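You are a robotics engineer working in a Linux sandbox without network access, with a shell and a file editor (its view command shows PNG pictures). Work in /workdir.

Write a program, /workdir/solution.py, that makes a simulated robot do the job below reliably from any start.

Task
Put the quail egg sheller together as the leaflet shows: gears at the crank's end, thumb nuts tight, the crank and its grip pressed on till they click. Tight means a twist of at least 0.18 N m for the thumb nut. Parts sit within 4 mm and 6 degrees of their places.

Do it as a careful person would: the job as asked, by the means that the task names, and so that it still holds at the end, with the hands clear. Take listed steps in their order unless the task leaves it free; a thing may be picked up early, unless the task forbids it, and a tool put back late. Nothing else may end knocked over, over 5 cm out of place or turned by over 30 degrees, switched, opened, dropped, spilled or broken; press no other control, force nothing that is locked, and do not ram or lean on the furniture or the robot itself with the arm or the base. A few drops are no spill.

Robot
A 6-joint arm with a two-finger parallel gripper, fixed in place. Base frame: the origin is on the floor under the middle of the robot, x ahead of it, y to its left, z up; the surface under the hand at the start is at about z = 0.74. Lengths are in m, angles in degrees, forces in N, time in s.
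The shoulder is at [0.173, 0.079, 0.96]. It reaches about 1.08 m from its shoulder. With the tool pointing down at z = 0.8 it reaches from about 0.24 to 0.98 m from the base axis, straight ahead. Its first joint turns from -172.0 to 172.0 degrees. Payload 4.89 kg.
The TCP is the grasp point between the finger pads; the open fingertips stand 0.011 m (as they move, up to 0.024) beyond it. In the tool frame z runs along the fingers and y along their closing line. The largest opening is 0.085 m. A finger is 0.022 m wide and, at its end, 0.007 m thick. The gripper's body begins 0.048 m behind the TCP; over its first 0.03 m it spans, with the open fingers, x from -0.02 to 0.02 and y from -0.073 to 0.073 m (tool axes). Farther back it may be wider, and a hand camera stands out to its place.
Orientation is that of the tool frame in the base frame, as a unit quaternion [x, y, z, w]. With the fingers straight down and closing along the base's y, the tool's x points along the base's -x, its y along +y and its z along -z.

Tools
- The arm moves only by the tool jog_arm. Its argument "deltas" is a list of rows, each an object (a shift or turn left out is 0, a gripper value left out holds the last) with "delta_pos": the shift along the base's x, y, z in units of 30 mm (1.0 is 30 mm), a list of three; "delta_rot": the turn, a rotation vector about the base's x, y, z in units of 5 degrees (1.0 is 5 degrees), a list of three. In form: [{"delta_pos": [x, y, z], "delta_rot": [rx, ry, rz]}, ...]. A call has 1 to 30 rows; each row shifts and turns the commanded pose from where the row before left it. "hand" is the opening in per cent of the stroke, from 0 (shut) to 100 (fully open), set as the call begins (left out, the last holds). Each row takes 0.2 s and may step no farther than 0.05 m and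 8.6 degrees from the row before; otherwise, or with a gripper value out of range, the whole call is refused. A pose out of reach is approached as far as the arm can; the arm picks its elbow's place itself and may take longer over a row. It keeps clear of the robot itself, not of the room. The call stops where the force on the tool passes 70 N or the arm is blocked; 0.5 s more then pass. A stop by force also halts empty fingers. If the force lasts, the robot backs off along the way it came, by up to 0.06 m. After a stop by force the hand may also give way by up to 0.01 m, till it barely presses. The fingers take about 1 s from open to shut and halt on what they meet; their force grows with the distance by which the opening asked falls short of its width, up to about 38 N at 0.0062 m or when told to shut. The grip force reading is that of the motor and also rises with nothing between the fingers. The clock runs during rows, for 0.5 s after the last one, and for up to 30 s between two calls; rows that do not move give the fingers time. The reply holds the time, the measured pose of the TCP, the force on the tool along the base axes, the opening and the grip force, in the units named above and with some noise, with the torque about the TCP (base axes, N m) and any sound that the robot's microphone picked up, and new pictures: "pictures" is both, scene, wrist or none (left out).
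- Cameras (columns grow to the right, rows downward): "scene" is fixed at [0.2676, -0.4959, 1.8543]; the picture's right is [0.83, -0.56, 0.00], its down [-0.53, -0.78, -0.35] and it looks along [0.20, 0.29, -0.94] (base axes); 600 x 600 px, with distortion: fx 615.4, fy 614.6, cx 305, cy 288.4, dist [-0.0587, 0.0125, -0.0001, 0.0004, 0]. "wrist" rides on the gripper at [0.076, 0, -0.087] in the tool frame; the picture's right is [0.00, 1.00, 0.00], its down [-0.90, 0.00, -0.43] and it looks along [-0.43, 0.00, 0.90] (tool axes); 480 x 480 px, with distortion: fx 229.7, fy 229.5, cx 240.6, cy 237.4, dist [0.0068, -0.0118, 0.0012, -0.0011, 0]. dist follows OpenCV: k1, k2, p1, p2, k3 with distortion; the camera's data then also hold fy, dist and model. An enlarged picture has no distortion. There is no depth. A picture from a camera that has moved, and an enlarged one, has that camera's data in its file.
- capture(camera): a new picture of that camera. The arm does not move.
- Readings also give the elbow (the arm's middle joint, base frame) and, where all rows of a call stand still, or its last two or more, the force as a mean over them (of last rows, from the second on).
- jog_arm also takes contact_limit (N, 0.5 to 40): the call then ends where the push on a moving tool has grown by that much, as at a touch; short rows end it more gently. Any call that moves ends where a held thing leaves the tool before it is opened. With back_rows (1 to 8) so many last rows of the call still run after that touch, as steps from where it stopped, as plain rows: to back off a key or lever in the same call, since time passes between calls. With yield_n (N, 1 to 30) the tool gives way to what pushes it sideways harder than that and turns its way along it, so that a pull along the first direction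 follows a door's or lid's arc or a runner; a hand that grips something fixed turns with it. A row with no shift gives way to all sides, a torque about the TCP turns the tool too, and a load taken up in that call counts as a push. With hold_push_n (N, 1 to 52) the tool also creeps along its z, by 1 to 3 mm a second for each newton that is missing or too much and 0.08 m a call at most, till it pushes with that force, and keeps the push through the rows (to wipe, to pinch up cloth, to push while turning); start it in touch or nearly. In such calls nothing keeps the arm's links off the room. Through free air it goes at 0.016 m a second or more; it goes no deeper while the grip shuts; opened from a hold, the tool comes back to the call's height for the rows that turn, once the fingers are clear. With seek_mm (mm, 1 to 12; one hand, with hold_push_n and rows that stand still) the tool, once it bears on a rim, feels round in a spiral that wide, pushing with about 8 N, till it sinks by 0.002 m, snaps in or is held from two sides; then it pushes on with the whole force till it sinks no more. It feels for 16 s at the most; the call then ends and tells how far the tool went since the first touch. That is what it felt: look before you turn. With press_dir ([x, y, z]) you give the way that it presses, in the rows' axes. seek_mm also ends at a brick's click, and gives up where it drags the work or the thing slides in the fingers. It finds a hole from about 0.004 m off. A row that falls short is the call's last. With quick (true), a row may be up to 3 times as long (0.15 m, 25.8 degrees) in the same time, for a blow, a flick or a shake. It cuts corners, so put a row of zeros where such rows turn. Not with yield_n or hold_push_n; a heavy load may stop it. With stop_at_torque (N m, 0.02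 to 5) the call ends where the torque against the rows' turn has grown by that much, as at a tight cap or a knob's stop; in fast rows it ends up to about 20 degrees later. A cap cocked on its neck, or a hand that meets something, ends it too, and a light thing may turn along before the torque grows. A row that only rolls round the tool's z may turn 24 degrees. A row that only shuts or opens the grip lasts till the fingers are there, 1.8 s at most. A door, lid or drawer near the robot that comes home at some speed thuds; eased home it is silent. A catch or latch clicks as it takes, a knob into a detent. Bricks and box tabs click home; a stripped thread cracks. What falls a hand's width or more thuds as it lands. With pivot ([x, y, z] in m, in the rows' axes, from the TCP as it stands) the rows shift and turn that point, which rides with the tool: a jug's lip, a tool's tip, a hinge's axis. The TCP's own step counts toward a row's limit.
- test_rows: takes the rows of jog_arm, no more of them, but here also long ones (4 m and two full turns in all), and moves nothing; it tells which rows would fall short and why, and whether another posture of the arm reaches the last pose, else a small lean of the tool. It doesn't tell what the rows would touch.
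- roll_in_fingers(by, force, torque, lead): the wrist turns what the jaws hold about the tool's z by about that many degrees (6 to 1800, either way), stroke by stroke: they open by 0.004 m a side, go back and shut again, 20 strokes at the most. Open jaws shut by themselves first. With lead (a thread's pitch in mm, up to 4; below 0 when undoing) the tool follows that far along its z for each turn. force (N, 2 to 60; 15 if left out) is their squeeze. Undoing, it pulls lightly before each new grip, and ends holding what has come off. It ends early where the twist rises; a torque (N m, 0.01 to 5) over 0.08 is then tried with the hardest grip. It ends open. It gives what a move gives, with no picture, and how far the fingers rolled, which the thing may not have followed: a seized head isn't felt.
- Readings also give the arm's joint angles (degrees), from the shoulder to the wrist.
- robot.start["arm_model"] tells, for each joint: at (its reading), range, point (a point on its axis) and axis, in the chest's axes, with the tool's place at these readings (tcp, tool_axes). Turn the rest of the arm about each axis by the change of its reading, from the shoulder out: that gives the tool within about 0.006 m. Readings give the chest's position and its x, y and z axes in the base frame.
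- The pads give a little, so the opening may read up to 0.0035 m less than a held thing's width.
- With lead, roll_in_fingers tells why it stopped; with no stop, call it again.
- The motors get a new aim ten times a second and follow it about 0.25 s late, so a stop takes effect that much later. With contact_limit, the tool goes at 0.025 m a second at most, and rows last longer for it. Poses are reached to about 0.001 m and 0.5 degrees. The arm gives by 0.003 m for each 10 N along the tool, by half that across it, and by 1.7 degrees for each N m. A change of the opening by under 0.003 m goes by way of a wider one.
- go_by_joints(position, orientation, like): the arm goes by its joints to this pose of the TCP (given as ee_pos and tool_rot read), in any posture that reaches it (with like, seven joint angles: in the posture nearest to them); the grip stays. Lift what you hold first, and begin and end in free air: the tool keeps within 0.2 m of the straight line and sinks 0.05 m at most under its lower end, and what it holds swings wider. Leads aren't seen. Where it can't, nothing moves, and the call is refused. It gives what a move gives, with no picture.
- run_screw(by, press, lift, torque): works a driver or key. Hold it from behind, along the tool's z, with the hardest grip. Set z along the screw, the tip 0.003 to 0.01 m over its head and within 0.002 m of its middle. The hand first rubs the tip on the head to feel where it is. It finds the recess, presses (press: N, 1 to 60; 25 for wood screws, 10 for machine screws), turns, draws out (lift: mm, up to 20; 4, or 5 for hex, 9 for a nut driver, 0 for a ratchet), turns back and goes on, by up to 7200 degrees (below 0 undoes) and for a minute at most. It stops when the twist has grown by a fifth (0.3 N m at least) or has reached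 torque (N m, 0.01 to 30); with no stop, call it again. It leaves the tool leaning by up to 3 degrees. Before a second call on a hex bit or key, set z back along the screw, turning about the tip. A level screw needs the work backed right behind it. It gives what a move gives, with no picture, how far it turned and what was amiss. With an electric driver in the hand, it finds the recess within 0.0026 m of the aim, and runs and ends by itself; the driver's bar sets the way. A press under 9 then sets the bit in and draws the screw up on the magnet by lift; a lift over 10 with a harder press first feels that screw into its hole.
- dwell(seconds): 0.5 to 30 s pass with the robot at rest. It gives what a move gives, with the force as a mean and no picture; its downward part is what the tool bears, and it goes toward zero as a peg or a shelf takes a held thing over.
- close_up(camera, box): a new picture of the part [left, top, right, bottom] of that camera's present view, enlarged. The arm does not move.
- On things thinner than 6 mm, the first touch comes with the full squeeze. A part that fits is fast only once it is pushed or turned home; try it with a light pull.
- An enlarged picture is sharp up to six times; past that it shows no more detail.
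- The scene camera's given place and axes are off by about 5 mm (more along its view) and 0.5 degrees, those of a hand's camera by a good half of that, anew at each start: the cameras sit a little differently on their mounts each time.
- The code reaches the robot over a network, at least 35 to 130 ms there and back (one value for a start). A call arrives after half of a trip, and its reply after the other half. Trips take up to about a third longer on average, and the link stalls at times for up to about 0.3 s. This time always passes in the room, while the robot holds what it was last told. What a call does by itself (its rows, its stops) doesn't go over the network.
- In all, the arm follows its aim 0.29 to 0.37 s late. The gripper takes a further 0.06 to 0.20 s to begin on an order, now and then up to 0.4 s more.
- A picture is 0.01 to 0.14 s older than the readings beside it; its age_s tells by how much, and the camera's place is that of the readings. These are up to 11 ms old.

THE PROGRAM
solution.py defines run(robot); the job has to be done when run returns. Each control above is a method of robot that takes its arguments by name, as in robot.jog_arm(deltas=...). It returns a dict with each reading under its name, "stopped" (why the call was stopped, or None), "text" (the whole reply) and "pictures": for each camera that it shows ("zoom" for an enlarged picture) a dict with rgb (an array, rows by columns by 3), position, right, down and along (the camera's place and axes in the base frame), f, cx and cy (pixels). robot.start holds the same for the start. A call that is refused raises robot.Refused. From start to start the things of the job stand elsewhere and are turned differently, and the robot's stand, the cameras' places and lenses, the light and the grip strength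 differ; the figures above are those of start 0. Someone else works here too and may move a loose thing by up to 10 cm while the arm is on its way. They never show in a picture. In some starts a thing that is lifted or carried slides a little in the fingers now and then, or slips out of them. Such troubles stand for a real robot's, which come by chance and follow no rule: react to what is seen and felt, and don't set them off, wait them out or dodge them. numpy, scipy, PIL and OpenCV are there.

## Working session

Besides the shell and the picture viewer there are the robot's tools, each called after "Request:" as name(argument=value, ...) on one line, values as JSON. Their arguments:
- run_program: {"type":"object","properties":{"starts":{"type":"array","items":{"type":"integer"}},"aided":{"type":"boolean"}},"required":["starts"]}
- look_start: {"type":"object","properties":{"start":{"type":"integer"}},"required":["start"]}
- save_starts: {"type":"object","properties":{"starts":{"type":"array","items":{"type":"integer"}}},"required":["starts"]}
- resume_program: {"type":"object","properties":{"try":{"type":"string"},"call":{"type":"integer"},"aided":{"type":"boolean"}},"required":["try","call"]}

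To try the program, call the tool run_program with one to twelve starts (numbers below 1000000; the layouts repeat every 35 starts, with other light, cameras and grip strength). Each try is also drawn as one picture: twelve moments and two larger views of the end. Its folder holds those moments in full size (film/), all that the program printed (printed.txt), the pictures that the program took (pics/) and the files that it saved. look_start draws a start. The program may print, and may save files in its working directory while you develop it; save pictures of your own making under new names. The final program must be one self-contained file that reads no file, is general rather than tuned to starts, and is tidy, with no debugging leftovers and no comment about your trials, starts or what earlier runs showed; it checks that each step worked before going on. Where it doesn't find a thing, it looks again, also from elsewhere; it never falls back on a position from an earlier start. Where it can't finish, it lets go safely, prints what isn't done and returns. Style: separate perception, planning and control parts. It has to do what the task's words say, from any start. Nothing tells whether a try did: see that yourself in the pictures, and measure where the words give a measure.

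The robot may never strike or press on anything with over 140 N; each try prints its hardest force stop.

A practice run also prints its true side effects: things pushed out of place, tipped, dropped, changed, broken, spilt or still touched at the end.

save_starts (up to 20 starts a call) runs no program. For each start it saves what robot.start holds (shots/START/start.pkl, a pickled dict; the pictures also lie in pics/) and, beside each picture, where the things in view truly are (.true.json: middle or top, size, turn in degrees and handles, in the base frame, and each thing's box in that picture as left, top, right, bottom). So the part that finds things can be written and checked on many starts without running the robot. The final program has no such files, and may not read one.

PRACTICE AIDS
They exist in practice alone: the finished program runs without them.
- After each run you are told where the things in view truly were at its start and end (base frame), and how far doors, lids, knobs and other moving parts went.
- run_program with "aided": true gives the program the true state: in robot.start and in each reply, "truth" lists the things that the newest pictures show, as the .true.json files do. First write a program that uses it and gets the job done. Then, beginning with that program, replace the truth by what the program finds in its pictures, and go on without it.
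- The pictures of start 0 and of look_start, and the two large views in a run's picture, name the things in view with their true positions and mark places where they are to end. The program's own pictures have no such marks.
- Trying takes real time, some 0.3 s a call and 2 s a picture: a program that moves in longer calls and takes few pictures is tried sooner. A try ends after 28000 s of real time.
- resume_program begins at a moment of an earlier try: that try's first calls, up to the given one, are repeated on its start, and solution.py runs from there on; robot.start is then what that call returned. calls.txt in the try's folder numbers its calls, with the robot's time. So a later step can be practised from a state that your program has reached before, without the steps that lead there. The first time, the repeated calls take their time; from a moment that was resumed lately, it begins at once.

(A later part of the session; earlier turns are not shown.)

Request:
run_program(starts=[211,212,213,214,215,216,217,218,219,220,221,222])

```text
start 211: the program ran to its end; ended at 1328 s after 525 calls; force stops 0; side effects: none; picture: runs/024_start211/film.png
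truly, at the start (base frame, m): sheller frame middle [0.628, -0.133, 0.797], turned -93.0 degrees; rubber roller middle [0.441, -0.101, 0.751], turned -76.0 degrees; rubber roller middle [0.527, 0.181, 0.771], turned -90.0 degrees; feed spiral middle [0.581, 0.181, 0.771], turned -90.0 degrees; shell pan middle [0.644, 0.18, 0.759], turned -90.0 degrees; side pane middle [0.697, 0.179, 0.79], turned -90.0 degrees; side pane middle [0.729, 0.179, 0.79], turned -90.0 degrees; red sheller cover middle [0.685, -0.425, 0.762], turned -90.0 degrees; white hopper middle [0.583, -0.463, 0.771], turned 20.0 degrees; hopper stopper middle [0.489, -0.61, 0.753], turned -164.0 degrees; blue egg catcher middle [0.453, -0.444, 0.769], turned -13.0 degrees; worm shaft middle [0.6, -0.523, 0.81], turned -90.0 degrees; thumb nut middle [0.5, -0.354, 0.758], turned 121.0 degrees; thumb nut middle [0.417, -0.387, 0.748], turned 21.0 degrees; crank middle [0.518, -0.442, 0.762], turned -90.0 degrees; red crank grip middle [0.413, -0.53, 0.753], turned -90.0 degrees
truly, at the end (base frame, m): sheller frame middle [0.628, -0.133, 0.797], turned -93.0 degrees; red sheller cover middle [0.626, -0.165, 0.847], turned -93.0 degrees; white hopper middle [0.619, -0.177, 0.854], turned -13.0 degrees; hopper stopper middle [0.618, -0.177, 0.881], turned -137.0 degrees; blue egg catcher middle [0.635, -0.021, 0.773], turned 118.0 degrees; worm shaft middle [0.589, -0.26, 0.814], turned -65.0 degrees; thumb nut middle [0.662, -0.247, 0.848], turned 102.0 degrees; thumb nut middle [0.592, -0.062, 0.848], turned 80.0 degrees; crank middle [0.588, -0.277, 0.875], turned -92.0 degrees; red crank grip middle [0.587, -0.297, 0.885], turned -127.0 degrees; sheller leaflet middle [0.869, -0.108, 0.873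], turned -90.0 degrees; crank board middle [0.6, -0.425, 0.756], turned -90.0 degrees
The sheller is put together.

start 212: the program ran to its end; ended at 1280 s after 520 calls; force stops 0; side effects: none; picture: runs/024_start212/film.png
truly, at the start (base frame, m): sheller frame middle [0.528, -0.069, 0.797], turned -90.0 degrees; rubber roller middle [0.37, 0.242, 0.771], turned -93.0 degrees; rubber roller middle [0.42, 0.24, 0.771], turned -93.0 degrees; feed spiral middle [0.713, 0.262, 0.753], turned 96.0 degrees; shell pan middle [0.537, 0.233, 0.759], turned -93.0 degrees; side pane middle [0.59, 0.23, 0.79], turned -93.0 degrees; side pane middle [0.622, 0.229, 0.79], turned -93.0 degrees; red sheller cover middle [0.585, -0.375, 0.762], turned -90.0 degrees; white hopper middle [0.332, -0.466, 0.766], turned 100.0 degrees; hopper stopper middle [0.376, -0.561, 0.753], turned -57.0 degrees; blue egg catcher middle [0.334, -0.135, 0.759], turned -55.0 degrees; worm shaft middle [0.5, -0.473, 0.81], turned -90.0 degrees; thumb nut middle [0.402, -0.185, 0.748], turned -75.0 degrees; thumb nut middle [0.334, -0.341, 0.753], turned 84.0 degrees; crank middle [0.418, -0.391, 0.762], turned -90.0 degrees; red crank grip middle [0.324, -0.393, 0.753], turned -116.0 degrees
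truly, at the end (base frame, m): sheller frame middle [0.528, -0.069, 0.797], turned -89.0 degrees; rubber roller middle [0.539, -0.093, 0.788], turned -89.0 degrees; rubber roller middle [0.516, -0.094, 0.788], turned -89.0 degrees; feed spiral middle [0.554, -0.094, 0.814], turned -89.0 degrees; side pane middle [0.485, -0.091, 0.794], turned 91.0 degrees; red sheller cover middle [0.527, -0.1, 0.847], turned -89.0 degrees; white hopper middle [0.522, -0.113, 0.854], turned 90.0 degrees; hopper stopper middle [0.521, -0.114, 0.881], turned -15.0 degrees; blue egg catcher middle [0.526, 0.042, 0.773], turned 56.0 degrees; worm shaft middle [0.497, -0.197, 0.814], turned -73.0 degrees; thumb nut middle [0.569, -0.181, 0.848], turned -89.0 degrees; thumb nut middle [0.487, -0.001, 0.848], turned 52.0 degrees; crank middle [0.497, -0.214, 0.875], turned -90.0 degrees; red crank grip middle [0.497, -0.234, 0.885], turned -174.0 degrees; sheller leaflet middle [0.78, -0.149, 0.873], turned -89.0 degrees; crank board middle [0.5, -0.375, 0.756], turned -90.0 degrees
The sheller is put together.

start 213: the program ran to its end; ended at 1238 s after 497 calls; force stops 0; side effects: none; picture: runs/024_start213/film.png
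truly, at the start (base frame, m): sheller frame middle [0.606, -0.129, 0.797], turned -12.0 degrees; rubber roller middle [0.483, 0.135, 0.771], turned -91.0 degrees; rubber roller middle [0.43, 0.173, 0.751], turned -86.0 degrees; feed spiral middle [0.587, 0.133, 0.771], turned -91.0 degrees; shell pan middle [0.65, 0.13, 0.759], turned -91.0 degrees; side pane middle [0.703, 0.129, 0.79], turned -91.0 degrees; side pane middle [0.735, 0.129, 0.79], turned -91.0 degrees; red sheller cover middle [0.685, -0.475, 0.762], turned -90.0 degrees; white hopper middle [0.43, -0.307, 0.761], turned -93.0 degrees; hopper stopper middle [0.597, -0.296, 0.753], turned -59.0 degrees; blue egg catcher middle [0.536, -0.658, 0.759], turned -35.0 degrees; worm shaft middle [0.6, -0.573, 0.81], turned -90.0 degrees; thumb nut middle [0.516, -0.348, 0.758], turned 147.0 degrees; thumb nut middle [0.44, -0.437, 0.751], turned -40.0 degrees; crank middle [0.518, -0.491, 0.762], turned -90.0 degrees; red crank grip middle [0.427, -0.541, 0.753], turned -97.0 degrees
truly, at the end (base frame, m): sheller frame middle [0.606, -0.129, 0.797], turned -12.0 degrees; side pane middle [0.619, -0.176, 0.794], turned 168.0 degrees; red sheller cover middle [0.638, -0.136, 0.847], turned -12.0 degrees; white hopper middle [0.649, -0.144, 0.854], turned -66.0 degrees; hopper stopper middle [0.648, -0.143, 0.881], turned -39.0 degrees; blue egg catcher middle [0.498, -0.106, 0.773], turned 1.0 degrees; worm shaft middle [0.726, -0.187, 0.814], turned -43.0 degrees; thumb nut middle [0.531, -0.155, 0.848], turned 144.0 degrees; thumb nut middle [0.724, -0.113, 0.848], turned -57.0 degrees; crank middle [0.743, -0.191, 0.874], turned -12.0 degrees; red crank grip middle [0.763, -0.195, 0.884], turned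 -103.0 degrees; sheller leaflet middle [0.903, -0.215, 0.873], turned -83.0 degrees; crank board middle [0.6, -0.475, 0.756], turned -90.0 degrees
The sheller is put together.

start 214: the program ran to its end; ended at 1456 s after 619 calls; force stops 0; side effects: none; picture: runs/024_start214/film.png
truly, at the start (base frame, m): sheller frame middle [0.564, -0.111, 0.797], turned 89.0 degrees; rubber roller middle [0.475, 0.193, 0.771], turned -89.0 degrees; rubber roller middle [0.525, 0.194, 0.771], turned -89.0 degrees; feed spiral middle [0.579, 0.195, 0.771], turned -89.0 degrees; shell pan middle [0.642, 0.195, 0.759], turned -89.0 degrees; side pane middle [0.695, 0.196, 0.79], turned -89.0 degrees; side pane middle [0.727, 0.197, 0.79], turned -89.0 degrees; red sheller cover middle [0.685, -0.425, 0.762], turned -90.0 degrees; white hopper middle [0.444, -0.114, 0.761], turned 42.0 degrees; hopper stopper middle [0.491, -0.61, 0.753], turned -65.0 degrees; blue egg catcher middle [0.44, -0.275, 0.759], turned 162.0 degrees; worm shaft middle [0.6, -0.523, 0.81], turned -90.0 degrees; thumb nut middle [0.466, -0.34, 0.758], turned 20.0 degrees; thumb nut middle [0.426, -0.471, 0.748], turned -172.0 degrees; crank middle [0.548, -0.492, 0.762], turned 92.0 degrees; red crank grip middle [0.428, -0.525, 0.753], turned 110.0 degrees
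truly, at the end (base frame, m): sheller frame middle [0.564, -0.111, 0.797], turned 89.0 degrees; rubber roller middle [0.576, -0.085, 0.788], turned 89.0 degrees; rubber roller middle [0.552, -0.084, 0.788], turned 89.0 degrees; side pane middle [0.521, -0.089, 0.794], turned 90.0 degrees; red sheller cover middle [0.563, -0.078, 0.847], turned 90.0 degrees; white hopper middle [0.57, -0.067, 0.854], turned 99.0 degrees; hopper stopper middle [0.569, -0.067, 0.881], turned -20.0 degrees; blue egg catcher middle [0.563, -0.221, 0.773], turned 102.0 degrees; worm shaft middle [0.596, 0.018, 0.814], turned -50.0 degrees; thumb nut middle [0.525, 0.002, 0.848], turned 32.0 degrees; thumb nut middle [0.603, -0.18, 0.848], turned 141.0 degrees; crank middle [0.596, 0.035, 0.874], turned 89.0 degrees; red crank grip middle [0.596, 0.055, 0.884], turned 176.0 degrees; roller board middle [0.596, 0.194, 0.758], turned -89.0 degrees; sheller leaflet middle [0.887, -0.08, 0.873], turned -85.0 degrees
second pane: it does not go in
second nut: the fingers did not close on the nut
The sheller is put together.

start 215: the program ran to its end; ended at 1338 s after 539 calls; force stops 0; side effects: none; picture: runs/024_start215/film.png
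truly, at the start (base frame, m): sheller frame middle [0.594, -0.222, 0.797], turned -96.0 degrees; rubber roller middle [0.397, 0.035, 0.761], turned -114.0 degrees; rubber roller middle [0.472, -0.189, 0.751], turned 88.0 degrees; feed spiral middle [0.516, 0.081, 0.771], turned -86.0 degrees; shell pan middle [0.579, 0.084, 0.759], turned -86.0 degrees; side pane middle [0.632, 0.088, 0.79], turned -86.0 degrees; side pane middle [0.664, 0.09, 0.79], turned -86.0 degrees; red sheller cover middle [0.635, -0.525, 0.762], turned -90.0 degrees; white hopper middle [0.389, -0.207, 0.761], turned -102.0 degrees; hopper stopper middle [0.563, -0.694, 0.753], turned -107.0 degrees; blue egg catcher middle [0.478, -0.671, 0.764], turned 79.0 degrees; worm shaft middle [0.55, -0.623, 0.81], turned -90.0 degrees; thumb nut middle [0.367, -0.359, 0.748], turned 172.0 degrees; thumb nut middle [0.379, -0.489, 0.748], turned 62.0 degrees; crank middle [0.468, -0.541, 0.762], turned -90.0 degrees; red crank grip middle [0.433, -0.507, 0.763], turned -94.0 degrees
truly, at the end (base frame, m): sheller frame middle [0.593, -0.222, 0.797], turned -96.0 degrees; rubber roller middle [0.579, -0.247, 0.788], turned -96.0 degrees; side pane middle [0.548, -0.239, 0.794], turned 84.0 degrees; red sheller cover middle [0.589, -0.255, 0.847], turned -96.0 degrees; white hopper middle [0.581, -0.266, 0.854], turned -165.0 degrees; hopper stopper middle [0.581, -0.266, 0.881], turned -80.0 degrees; blue egg catcher middle [0.605, -0.111, 0.773], turned 36.0 degrees; worm shaft middle [0.547, -0.347, 0.814], turned -73.0 degrees; thumb nut middle [0.621, -0.338, 0.848], turned 169.0 degrees; thumb nut middle [0.561, -0.15, 0.848], turned 10.0 degrees; crank middle [0.545, -0.364, 0.875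], turned -96.0 degrees; red crank grip middle [0.542, -0.384, 0.885], turned -104.0 degrees; sheller leaflet middle [0.849, -0.266, 0.873], turned -94.0 degrees; crank board middle [0.55, -0.525, 0.756], turned -90.0 degrees
hopper: it has slipped out of the fingers
The sheller is put together.

start 216: the program ran to its end; ended at 1392 s after 564 calls; force stops 0; side effects: none; picture: runs/024_start216/film.png
truly, at the start (base frame, m): sheller frame middle [0.606, -0.215, 0.797], turned -6.0 degrees; rubber roller middle [0.529, 0.112, 0.771], turned -88.0 degrees; rubber roller middle [0.579, 0.114, 0.771], turned -88.0 degrees; feed spiral middle [0.633, 0.116, 0.771], turned -88.0 degrees; shell pan middle [0.696, 0.117, 0.759], turned -88.0 degrees; side pane middle [0.749, 0.118, 0.79], turned -88.0 degrees; side pane middle [0.781, 0.119, 0.79], turned -88.0 degrees; red sheller cover middle [0.735, -0.525, 0.762], turned -90.0 degrees; white hopper middle [0.501, -0.359, 0.761], turned -146.0 degrees; hopper stopper middle [0.634, -0.451, 0.763], turned -162.0 degrees; blue egg catcher middle [0.552, -0.705, 0.759], turned -49.0 degrees; worm shaft middle [0.65, -0.623, 0.81], turned -90.0 degrees; thumb nut middle [0.597, -0.381, 0.748], turned -128.0 degrees; thumb nut middle [0.503, -0.477, 0.758], turned 1.0 degrees; crank middle [0.568, -0.542, 0.762], turned -90.0 degrees; red crank grip middle [0.522, -0.547, 0.763], turned -90.0 degrees
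truly, at the end (base frame, m): sheller frame middle [0.606, -0.215, 0.797], turned -6.0 degrees; rubber roller middle [0.632, -0.229, 0.788], turned -6.0 degrees; feed spiral middle [0.636, -0.191, 0.814], turned -6.0 degrees; side pane middle [0.625, -0.26, 0.794], turned 174.0 degrees; side pane middle [0.632, -0.174, 0.794], turned 174.0 degrees; red sheller cover middle [0.638, -0.218, 0.847], turned -6.0 degrees; white hopper middle [0.648, -0.226, 0.854], turned -129.0 degrees; hopper stopper middle [0.648, -0.226, 0.881], turned -145.0 degrees; blue egg catcher middle [0.495, -0.204, 0.773], turned -12.0 degrees; worm shaft middle [0.731, -0.259, 0.814], turned -54.0 degrees; thumb nut middle [0.534, -0.248, 0.848], turned -45.0 degrees; thumb nut middle [0.722, -0.186, 0.848], turned -10.0 degrees; crank middle [0.748, -0.26, 0.875], turned -6.0 degrees; red crank grip middle [0.767, -0.262, 0.885], turned -42.0 degrees; sheller leaflet middle [0.947, -0.165, 0.873], turned -95.0 degrees; crank board middle [0.65, -0.525, 0.756], turned -90.0 degrees
spiral: it has slipped out of the fingers
second nut: it has slipped out of the fingers
The sheller is put together.

start 217: the program ran to its end; ended at 1297 s after 501 calls; force stops 0; side effects: none; picture: runs/024_start217/film.png
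truly, at the start (base frame, m): sheller frame middle [0.684, -0.23, 0.797], turned -91.0 degrees; rubber roller middle [0.516, 0.061, 0.771], turned -84.0 degrees; rubber roller middle [0.566, 0.067, 0.771], turned -84.0 degrees; feed spiral middle [0.62, 0.073, 0.771], turned -84.0 degrees; shell pan middle [0.682, 0.079, 0.759], turned -84.0 degrees; side pane middle [0.735, 0.084, 0.79], turned -84.0 degrees; side pane middle [0.767, 0.088, 0.79], turned -84.0 degrees; red sheller cover middle [0.735, -0.525, 0.762], turned -90.0 degrees; white hopper middle [0.629, -0.523, 0.771], turned 69.0 degrees; hopper stopper middle [0.553, -0.331, 0.753], turned 31.0 degrees; blue egg catcher middle [0.531, -0.698, 0.759], turned -1.0 degrees; worm shaft middle [0.65, -0.623, 0.81], turned -90.0 degrees; thumb nut middle [0.489, -0.428, 0.75], turned 46.0 degrees; thumb nut middle [0.538, -0.49, 0.758], turned -90.0 degrees; crank middle [0.576, -0.597, 0.762], turned 175.0 degrees; red crank grip middle [0.49, -0.627, 0.753], turned -89.0 degrees
truly, at the end (base frame, m): sheller frame middle [0.684, -0.23, 0.797], turned -91.0 degrees; side pane middle [0.641, -0.251, 0.794], turned 89.0 degrees; red sheller cover middle [0.684, -0.262, 0.847], turned -92.0 degrees; white hopper middle [0.677, -0.273, 0.854], turned 53.0 degrees; hopper stopper middle [0.677, -0.273, 0.881], turned 48.0 degrees; blue egg catcher middle [0.687, -0.119, 0.773], turned -36.0 degrees; worm shaft middle [0.65, -0.358, 0.814], turned -65.0 degrees; thumb nut middle [0.721, -0.344, 0.848], turned 2.0 degrees; thumb nut middle [0.646, -0.161, 0.848], turned 86.0 degrees; crank middle [0.649, -0.375, 0.875], turned -91.0 degrees; red crank grip middle [0.649, -0.394, 0.885], turned -120.0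 degrees; sheller leaflet middle [0.947, -0.223, 0.873], turned -96.0 degrees; crank board middle [0.65, -0.525, 0.756], turned -90.0 degrees; roller board middle [0.637, 0.074, 0.758], turned -84.0 degrees
The sheller is put together.

start 218: the program ran to its end; ended at 1298 s after 523 calls; force stops 0; side effects: none; picture: runs/024_start218/film.png
truly, at the start (base frame, m): sheller frame middle [0.684, -0.074, 0.797], turned 15.0 degrees; rubber roller middle [0.572, 0.176, 0.771], turned -90.0 degrees; rubber roller middle [0.622, 0.176, 0.771], turned -90.0 degrees; feed spiral middle [0.676, 0.176, 0.771], turned -90.0 degrees; shell pan middle [0.739, 0.174, 0.759], turned -90.0 degrees; side pane middle [0.792, 0.174, 0.79], turned -90.0 degrees; side pane middle [0.824, 0.174, 0.79], turned -90.0 degrees; red sheller cover middle [0.794, -0.364, 0.762], turned -90.0 degrees; white hopper middle [0.648, -0.257, 0.771], turned -16.0 degrees; hopper stopper middle [0.717, -0.56, 0.753], turned -106.0 degrees; blue egg catcher middle [0.546, -0.483, 0.765], turned 70.0 degrees; worm shaft middle [0.709, -0.462, 0.81], turned -90.0 degrees; thumb nut middle [0.559, -0.223, 0.748], turned -111.0 degrees; thumb nut middle [0.649, -0.322, 0.758], turned 16.0 degrees; crank middle [0.573, -0.381, 0.762], turned 74.0 degrees; red crank grip middle [0.514, -0.395, 0.753], turned 45.0 degrees
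truly, at the end (base frame, m): sheller frame middle [0.683, -0.074, 0.797], turned 15.0 degrees; red sheller cover middle [0.715, -0.066, 0.847], turned 15.0 degrees; white hopper middle [0.728, -0.069, 0.854], turned 2.0 degrees; hopper stopper middle [0.728, -0.068, 0.881], turned -64.0 degrees; blue egg catcher middle [0.575, -0.104, 0.773], turned 120.0 degrees; worm shaft middle [0.816, -0.071, 0.814], turned -67.0 degrees; thumb nut middle [0.628, -0.13, 0.848], turned -161.0 degrees; thumb nut middle [0.781, -0.006, 0.848], turned 45.0 degrees; crank middle [0.833, -0.066, 0.875], turned 17.0 degrees; red crank grip middle [0.851, -0.061, 0.885], turned 80.0 degrees; sheller leaflet middle [0.98, -0.14, 0.873], turned -91.0 degrees; roller board middle [0.693, 0.175, 0.758], turned -90.0 degrees
The sheller is put together.

start 219: the program ran to its end; ended at 1272 s after 502 calls; force stops 0; side effects: none; picture: runs/024_start219/film.png
truly, at the start (base frame, m): sheller frame middle [0.718, -0.224, 0.797], turned -84.0 degrees; rubber roller middle [0.49, 0.099, 0.761], turned -115.0 degrees; rubber roller middle [0.572, -0.198, 0.751], turned 86.0 degrees; feed spiral middle [0.616, 0.108, 0.771], turned -88.0 degrees; shell pan middle [0.679, 0.109, 0.759], turned -88.0 degrees; side pane middle [0.732, 0.112, 0.79], turned -88.0 degrees; side pane middle [0.764, 0.113, 0.79], turned -88.0 degrees; red sheller cover middle [0.735, -0.525, 0.762], turned -90.0 degrees; white hopper middle [0.501, -0.265, 0.761], turned 116.0 degrees; hopper stopper middle [0.625, -0.52, 0.763], turned -90.0 degrees; blue egg catcher middle [0.594, -0.683, 0.759], turned 139.0 degrees; worm shaft middle [0.65, -0.623, 0.81], turned -90.0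 degrees; thumb nut middle [0.561, -0.368, 0.748], turned 139.0 degrees; thumb nut middle [0.507, -0.494, 0.758], turned -99.0 degrees; crank middle [0.548, -0.594, 0.762], turned 153.0 degrees; red crank grip middle [0.469, -0.531, 0.753], turned 89.0 degrees
truly, at the end (base frame, m): sheller frame middle [0.718, -0.224, 0.797], turned -84.0 degrees; side pane middle [0.678, -0.25, 0.794], turned 96.0 degrees; red sheller cover middle [0.721, -0.255, 0.847], turned -84.0 degrees; white hopper middle [0.717, -0.268, 0.854], turned 97.0 degrees; hopper stopper middle [0.716, -0.268, 0.881], turned -67.0 degrees; blue egg catcher middle [0.707, -0.113, 0.773], turned 119.0 degrees; worm shaft middle [0.699, -0.355, 0.814], turned -74.0 degrees; thumb nut middle [0.672, -0.16, 0.848], turned 170.0 degrees; thumb nut middle [0.769, -0.332, 0.848], turned -111.0 degrees; crank middle [0.701, -0.372, 0.875], turned -85.0 degrees; red crank grip middle [0.703, -0.391, 0.885], turned 45.0 degrees; sheller leaflet middle [0.925, -0.192, 0.873], turned -87.0 degrees
The sheller is put together.

start 220: the program ran to its end; ended at 1386 s after 567 calls; force stops 0; side effects: none; picture: runs/024_start220/film.png
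truly, at the start (base frame, m): sheller frame middle [0.708, -0.114, 0.797], turned -88.0 degrees; rubber roller middle [0.514, 0.202, 0.771], turned -95.0 degrees; rubber roller middle [0.528, -0.069, 0.751], turned 80.0 degrees; feed spiral middle [0.618, 0.192, 0.771], turned -95.0 degrees; shell pan middle [0.68, 0.186, 0.759], turned -95.0 degrees; side pane middle [0.733, 0.181, 0.79], turned -95.0 degrees; side pane middle [0.765, 0.178, 0.79], turned -95.0 degrees; red sheller cover middle [0.735, -0.425, 0.762], turned -90.0 degrees; white hopper middle [0.535, -0.222, 0.761], turned -75.0 degrees; hopper stopper middle [0.629, -0.46, 0.763], turned -123.0 degrees; blue egg catcher middle [0.484, -0.479, 0.765], turned -155.0 degrees; worm shaft middle [0.65, -0.523, 0.81], turned -90.0 degrees; thumb nut middle [0.526, -0.317, 0.758], turned -67.0 degrees; thumb nut middle [0.481, -0.376, 0.748], turned -20.0 degrees; crank middle [0.568, -0.442, 0.762], turned -90.0 degrees; red crank grip middle [0.469, -0.547, 0.753], turned -178.0 degrees
truly, at the end (base frame, m): sheller frame middle [0.707, -0.114, 0.797], turned -88.0 degrees; side pane middle [0.665, -0.137, 0.794], turned 92.0 degrees; red sheller cover middle [0.708, -0.145, 0.847], turned -89.0 degrees; white hopper middle [0.702, -0.158, 0.854], turned -114.0 degrees; hopper stopper middle [0.702, -0.159, 0.881], turned -96.0 degrees; blue egg catcher middle [0.704, -0.002, 0.773], turned 154.0 degrees; worm shaft middle [0.679, -0.242, 0.814], turned -76.0 degrees; thumb nut middle [0.666, -0.046, 0.848], turned -65.0 degrees; thumb nut middle [0.751, -0.225, 0.848], turned -60.0 degrees; crank middle [0.679, -0.259, 0.875], turned -87.0 degrees; red crank grip middle [0.68, -0.278, 0.885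], turned 140.0 degrees; sheller leaflet middle [0.939, -0.076, 0.873], turned -87.0 degrees; crank board middle [0.65, -0.425, 0.756], turned -90.0 degrees
The sheller is put together.

start 221: the program ran to its end; ended at 1281 s after 507 calls; force stops 0; side effects: none; picture: runs/024_start221/film.png
truly, at the start (base frame, m): sheller frame middle [0.607, -0.152, 0.797], turned -19.0 degrees; rubber roller middle [0.483, 0.121, 0.771], turned -90.0 degrees; rubber roller middle [0.429, 0.132, 0.751], turned -96.0 degrees; feed spiral middle [0.587, 0.121, 0.771], turned -90.0 degrees; shell pan middle [0.65, 0.12, 0.759], turned -90.0 degrees; side pane middle [0.703, 0.12, 0.79], turned -90.0 degrees; side pane middle [0.735, 0.12, 0.79], turned -90.0 degrees; red sheller cover middle [0.685, -0.475, 0.762], turned -90.0 degrees; white hopper middle [0.583, -0.467, 0.771], turned 117.0 degrees; hopper stopper middle [0.518, -0.302, 0.753], turned 83.0 degrees; blue egg catcher middle [0.475, -0.634, 0.759], turned -98.0 degrees; worm shaft middle [0.6, -0.573, 0.81], turned -90.0 degrees; thumb nut middle [0.414, -0.367, 0.748], turned -66.0 degrees; thumb nut middle [0.472, -0.471, 0.758], turned -108.0 degrees; crank middle [0.501, -0.566, 0.762], turned -14.0 degrees; red crank grip middle [0.42, -0.533, 0.753], turned -119.0 degrees
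truly, at the end (base frame, m): sheller frame middle [0.607, -0.152, 0.797], turned -19.0 degrees; side pane middle [0.614, -0.2, 0.794], turned 161.0 degrees; red sheller cover middle [0.638, -0.163, 0.847], turned -19.0 degrees; white hopper middle [0.648, -0.174, 0.854], turned 137.0 degrees; hopper stopper middle [0.648, -0.175, 0.881], turned 86.0 degrees; worm shaft middle [0.718, -0.225, 0.814], turned -76.0 degrees; thumb nut middle [0.727, -0.152, 0.848], turned -89.0 degrees; thumb nut middle [0.529, -0.167, 0.848], turned -96.0 degrees; crank middle [0.735, -0.23, 0.875], turned -20.0 degrees; red crank grip middle [0.753, -0.237, 0.885], turned -130.0 degrees; sheller leaflet middle [0.875, -0.175, 0.873], turned -90.0 degrees; crank board middle [0.6, -0.475, 0.756], turned -90.0 degrees
The sheller is put together.

start 222: the program ran to its end; ended at 1397 s after 594 calls; force stops 0; side effects: none; picture: runs/024_start222/film.png
truly, at the start (base frame, m): sheller frame middle [0.719, -0.071, 0.797], turned -98.0 degrees; rubber roller middle [0.514, 0.224, 0.771], turned -85.0 degrees; rubber roller middle [0.564, 0.228, 0.771], turned -85.0 degrees; feed spiral middle [0.618, 0.233, 0.771], turned -85.0 degrees; shell pan middle [0.681, 0.238, 0.759], turned -85.0 degrees; side pane middle [0.733, 0.243, 0.79], turned -85.0 degrees; side pane middle [0.765, 0.246, 0.79], turned -85.0 degrees; red sheller cover middle [0.735, -0.375, 0.762], turned -90.0 degrees; white hopper middle [0.533, -0.198, 0.761], turned -133.0 degrees; hopper stopper middle [0.627, -0.551, 0.753], turned 142.0 degrees; blue egg catcher middle [0.509, -0.497, 0.769], turned 175.0 degrees; worm shaft middle [0.65, -0.473, 0.81], turned -90.0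 degrees; thumb nut middle [0.483, -0.27, 0.748], turned -14.0 degrees; thumb nut middle [0.554, -0.349, 0.758], turned -70.0 degrees; crank middle [0.595, -0.46, 0.762], turned -84.0 degrees; red crank grip middle [0.461, -0.42, 0.753], turned 152.0 degrees
truly, at the end (base frame, m): sheller frame middle [0.718, -0.071, 0.797], turned -98.0 degrees; side pane middle [0.673, -0.086, 0.794], turned -98.0 degrees; red sheller cover middle [0.714, -0.103, 0.847], turned -98.0 degrees; white hopper middle [0.705, -0.114, 0.854], turned -67.0 degrees; hopper stopper middle [0.705, -0.114, 0.881], turned 176.0 degrees; blue egg catcher middle [0.733, 0.04, 0.773], turned -60.0 degrees; worm shaft middle [0.67, -0.194, 0.814], turned -65.0 degrees; thumb nut middle [0.688, 0.002, 0.848], turned -28.0 degrees; thumb nut middle [0.743, -0.188, 0.848], turned -78.0 degrees; crank middle [0.667, -0.211, 0.875], turned -97.0 degrees; red crank grip middle [0.664, -0.231, 0.885], turned 117.0 degrees; sheller leaflet middle [0.955, -0.133, 0.873], turned -90.0 degrees; crank board middle [0.65, -0.375, 0.756], turned -90.0 degrees
The sheller is put together.
```

```bash
cd /workdir && cmp solution.py old/final_024.py && echo same && wc -l solution.py && ls runs | tail -14 && ls runs/024_start221
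```

```text
same
2272 solution.py
023_start210
023_start234
024_start211
024_start212
024_start213
024_start214
024_start215
024_start216
024_start217
024_start218
024_start219
024_start220
024_start221
024_start222
calls.txt
film
film.png
pics
printed.txt
solution.py
```

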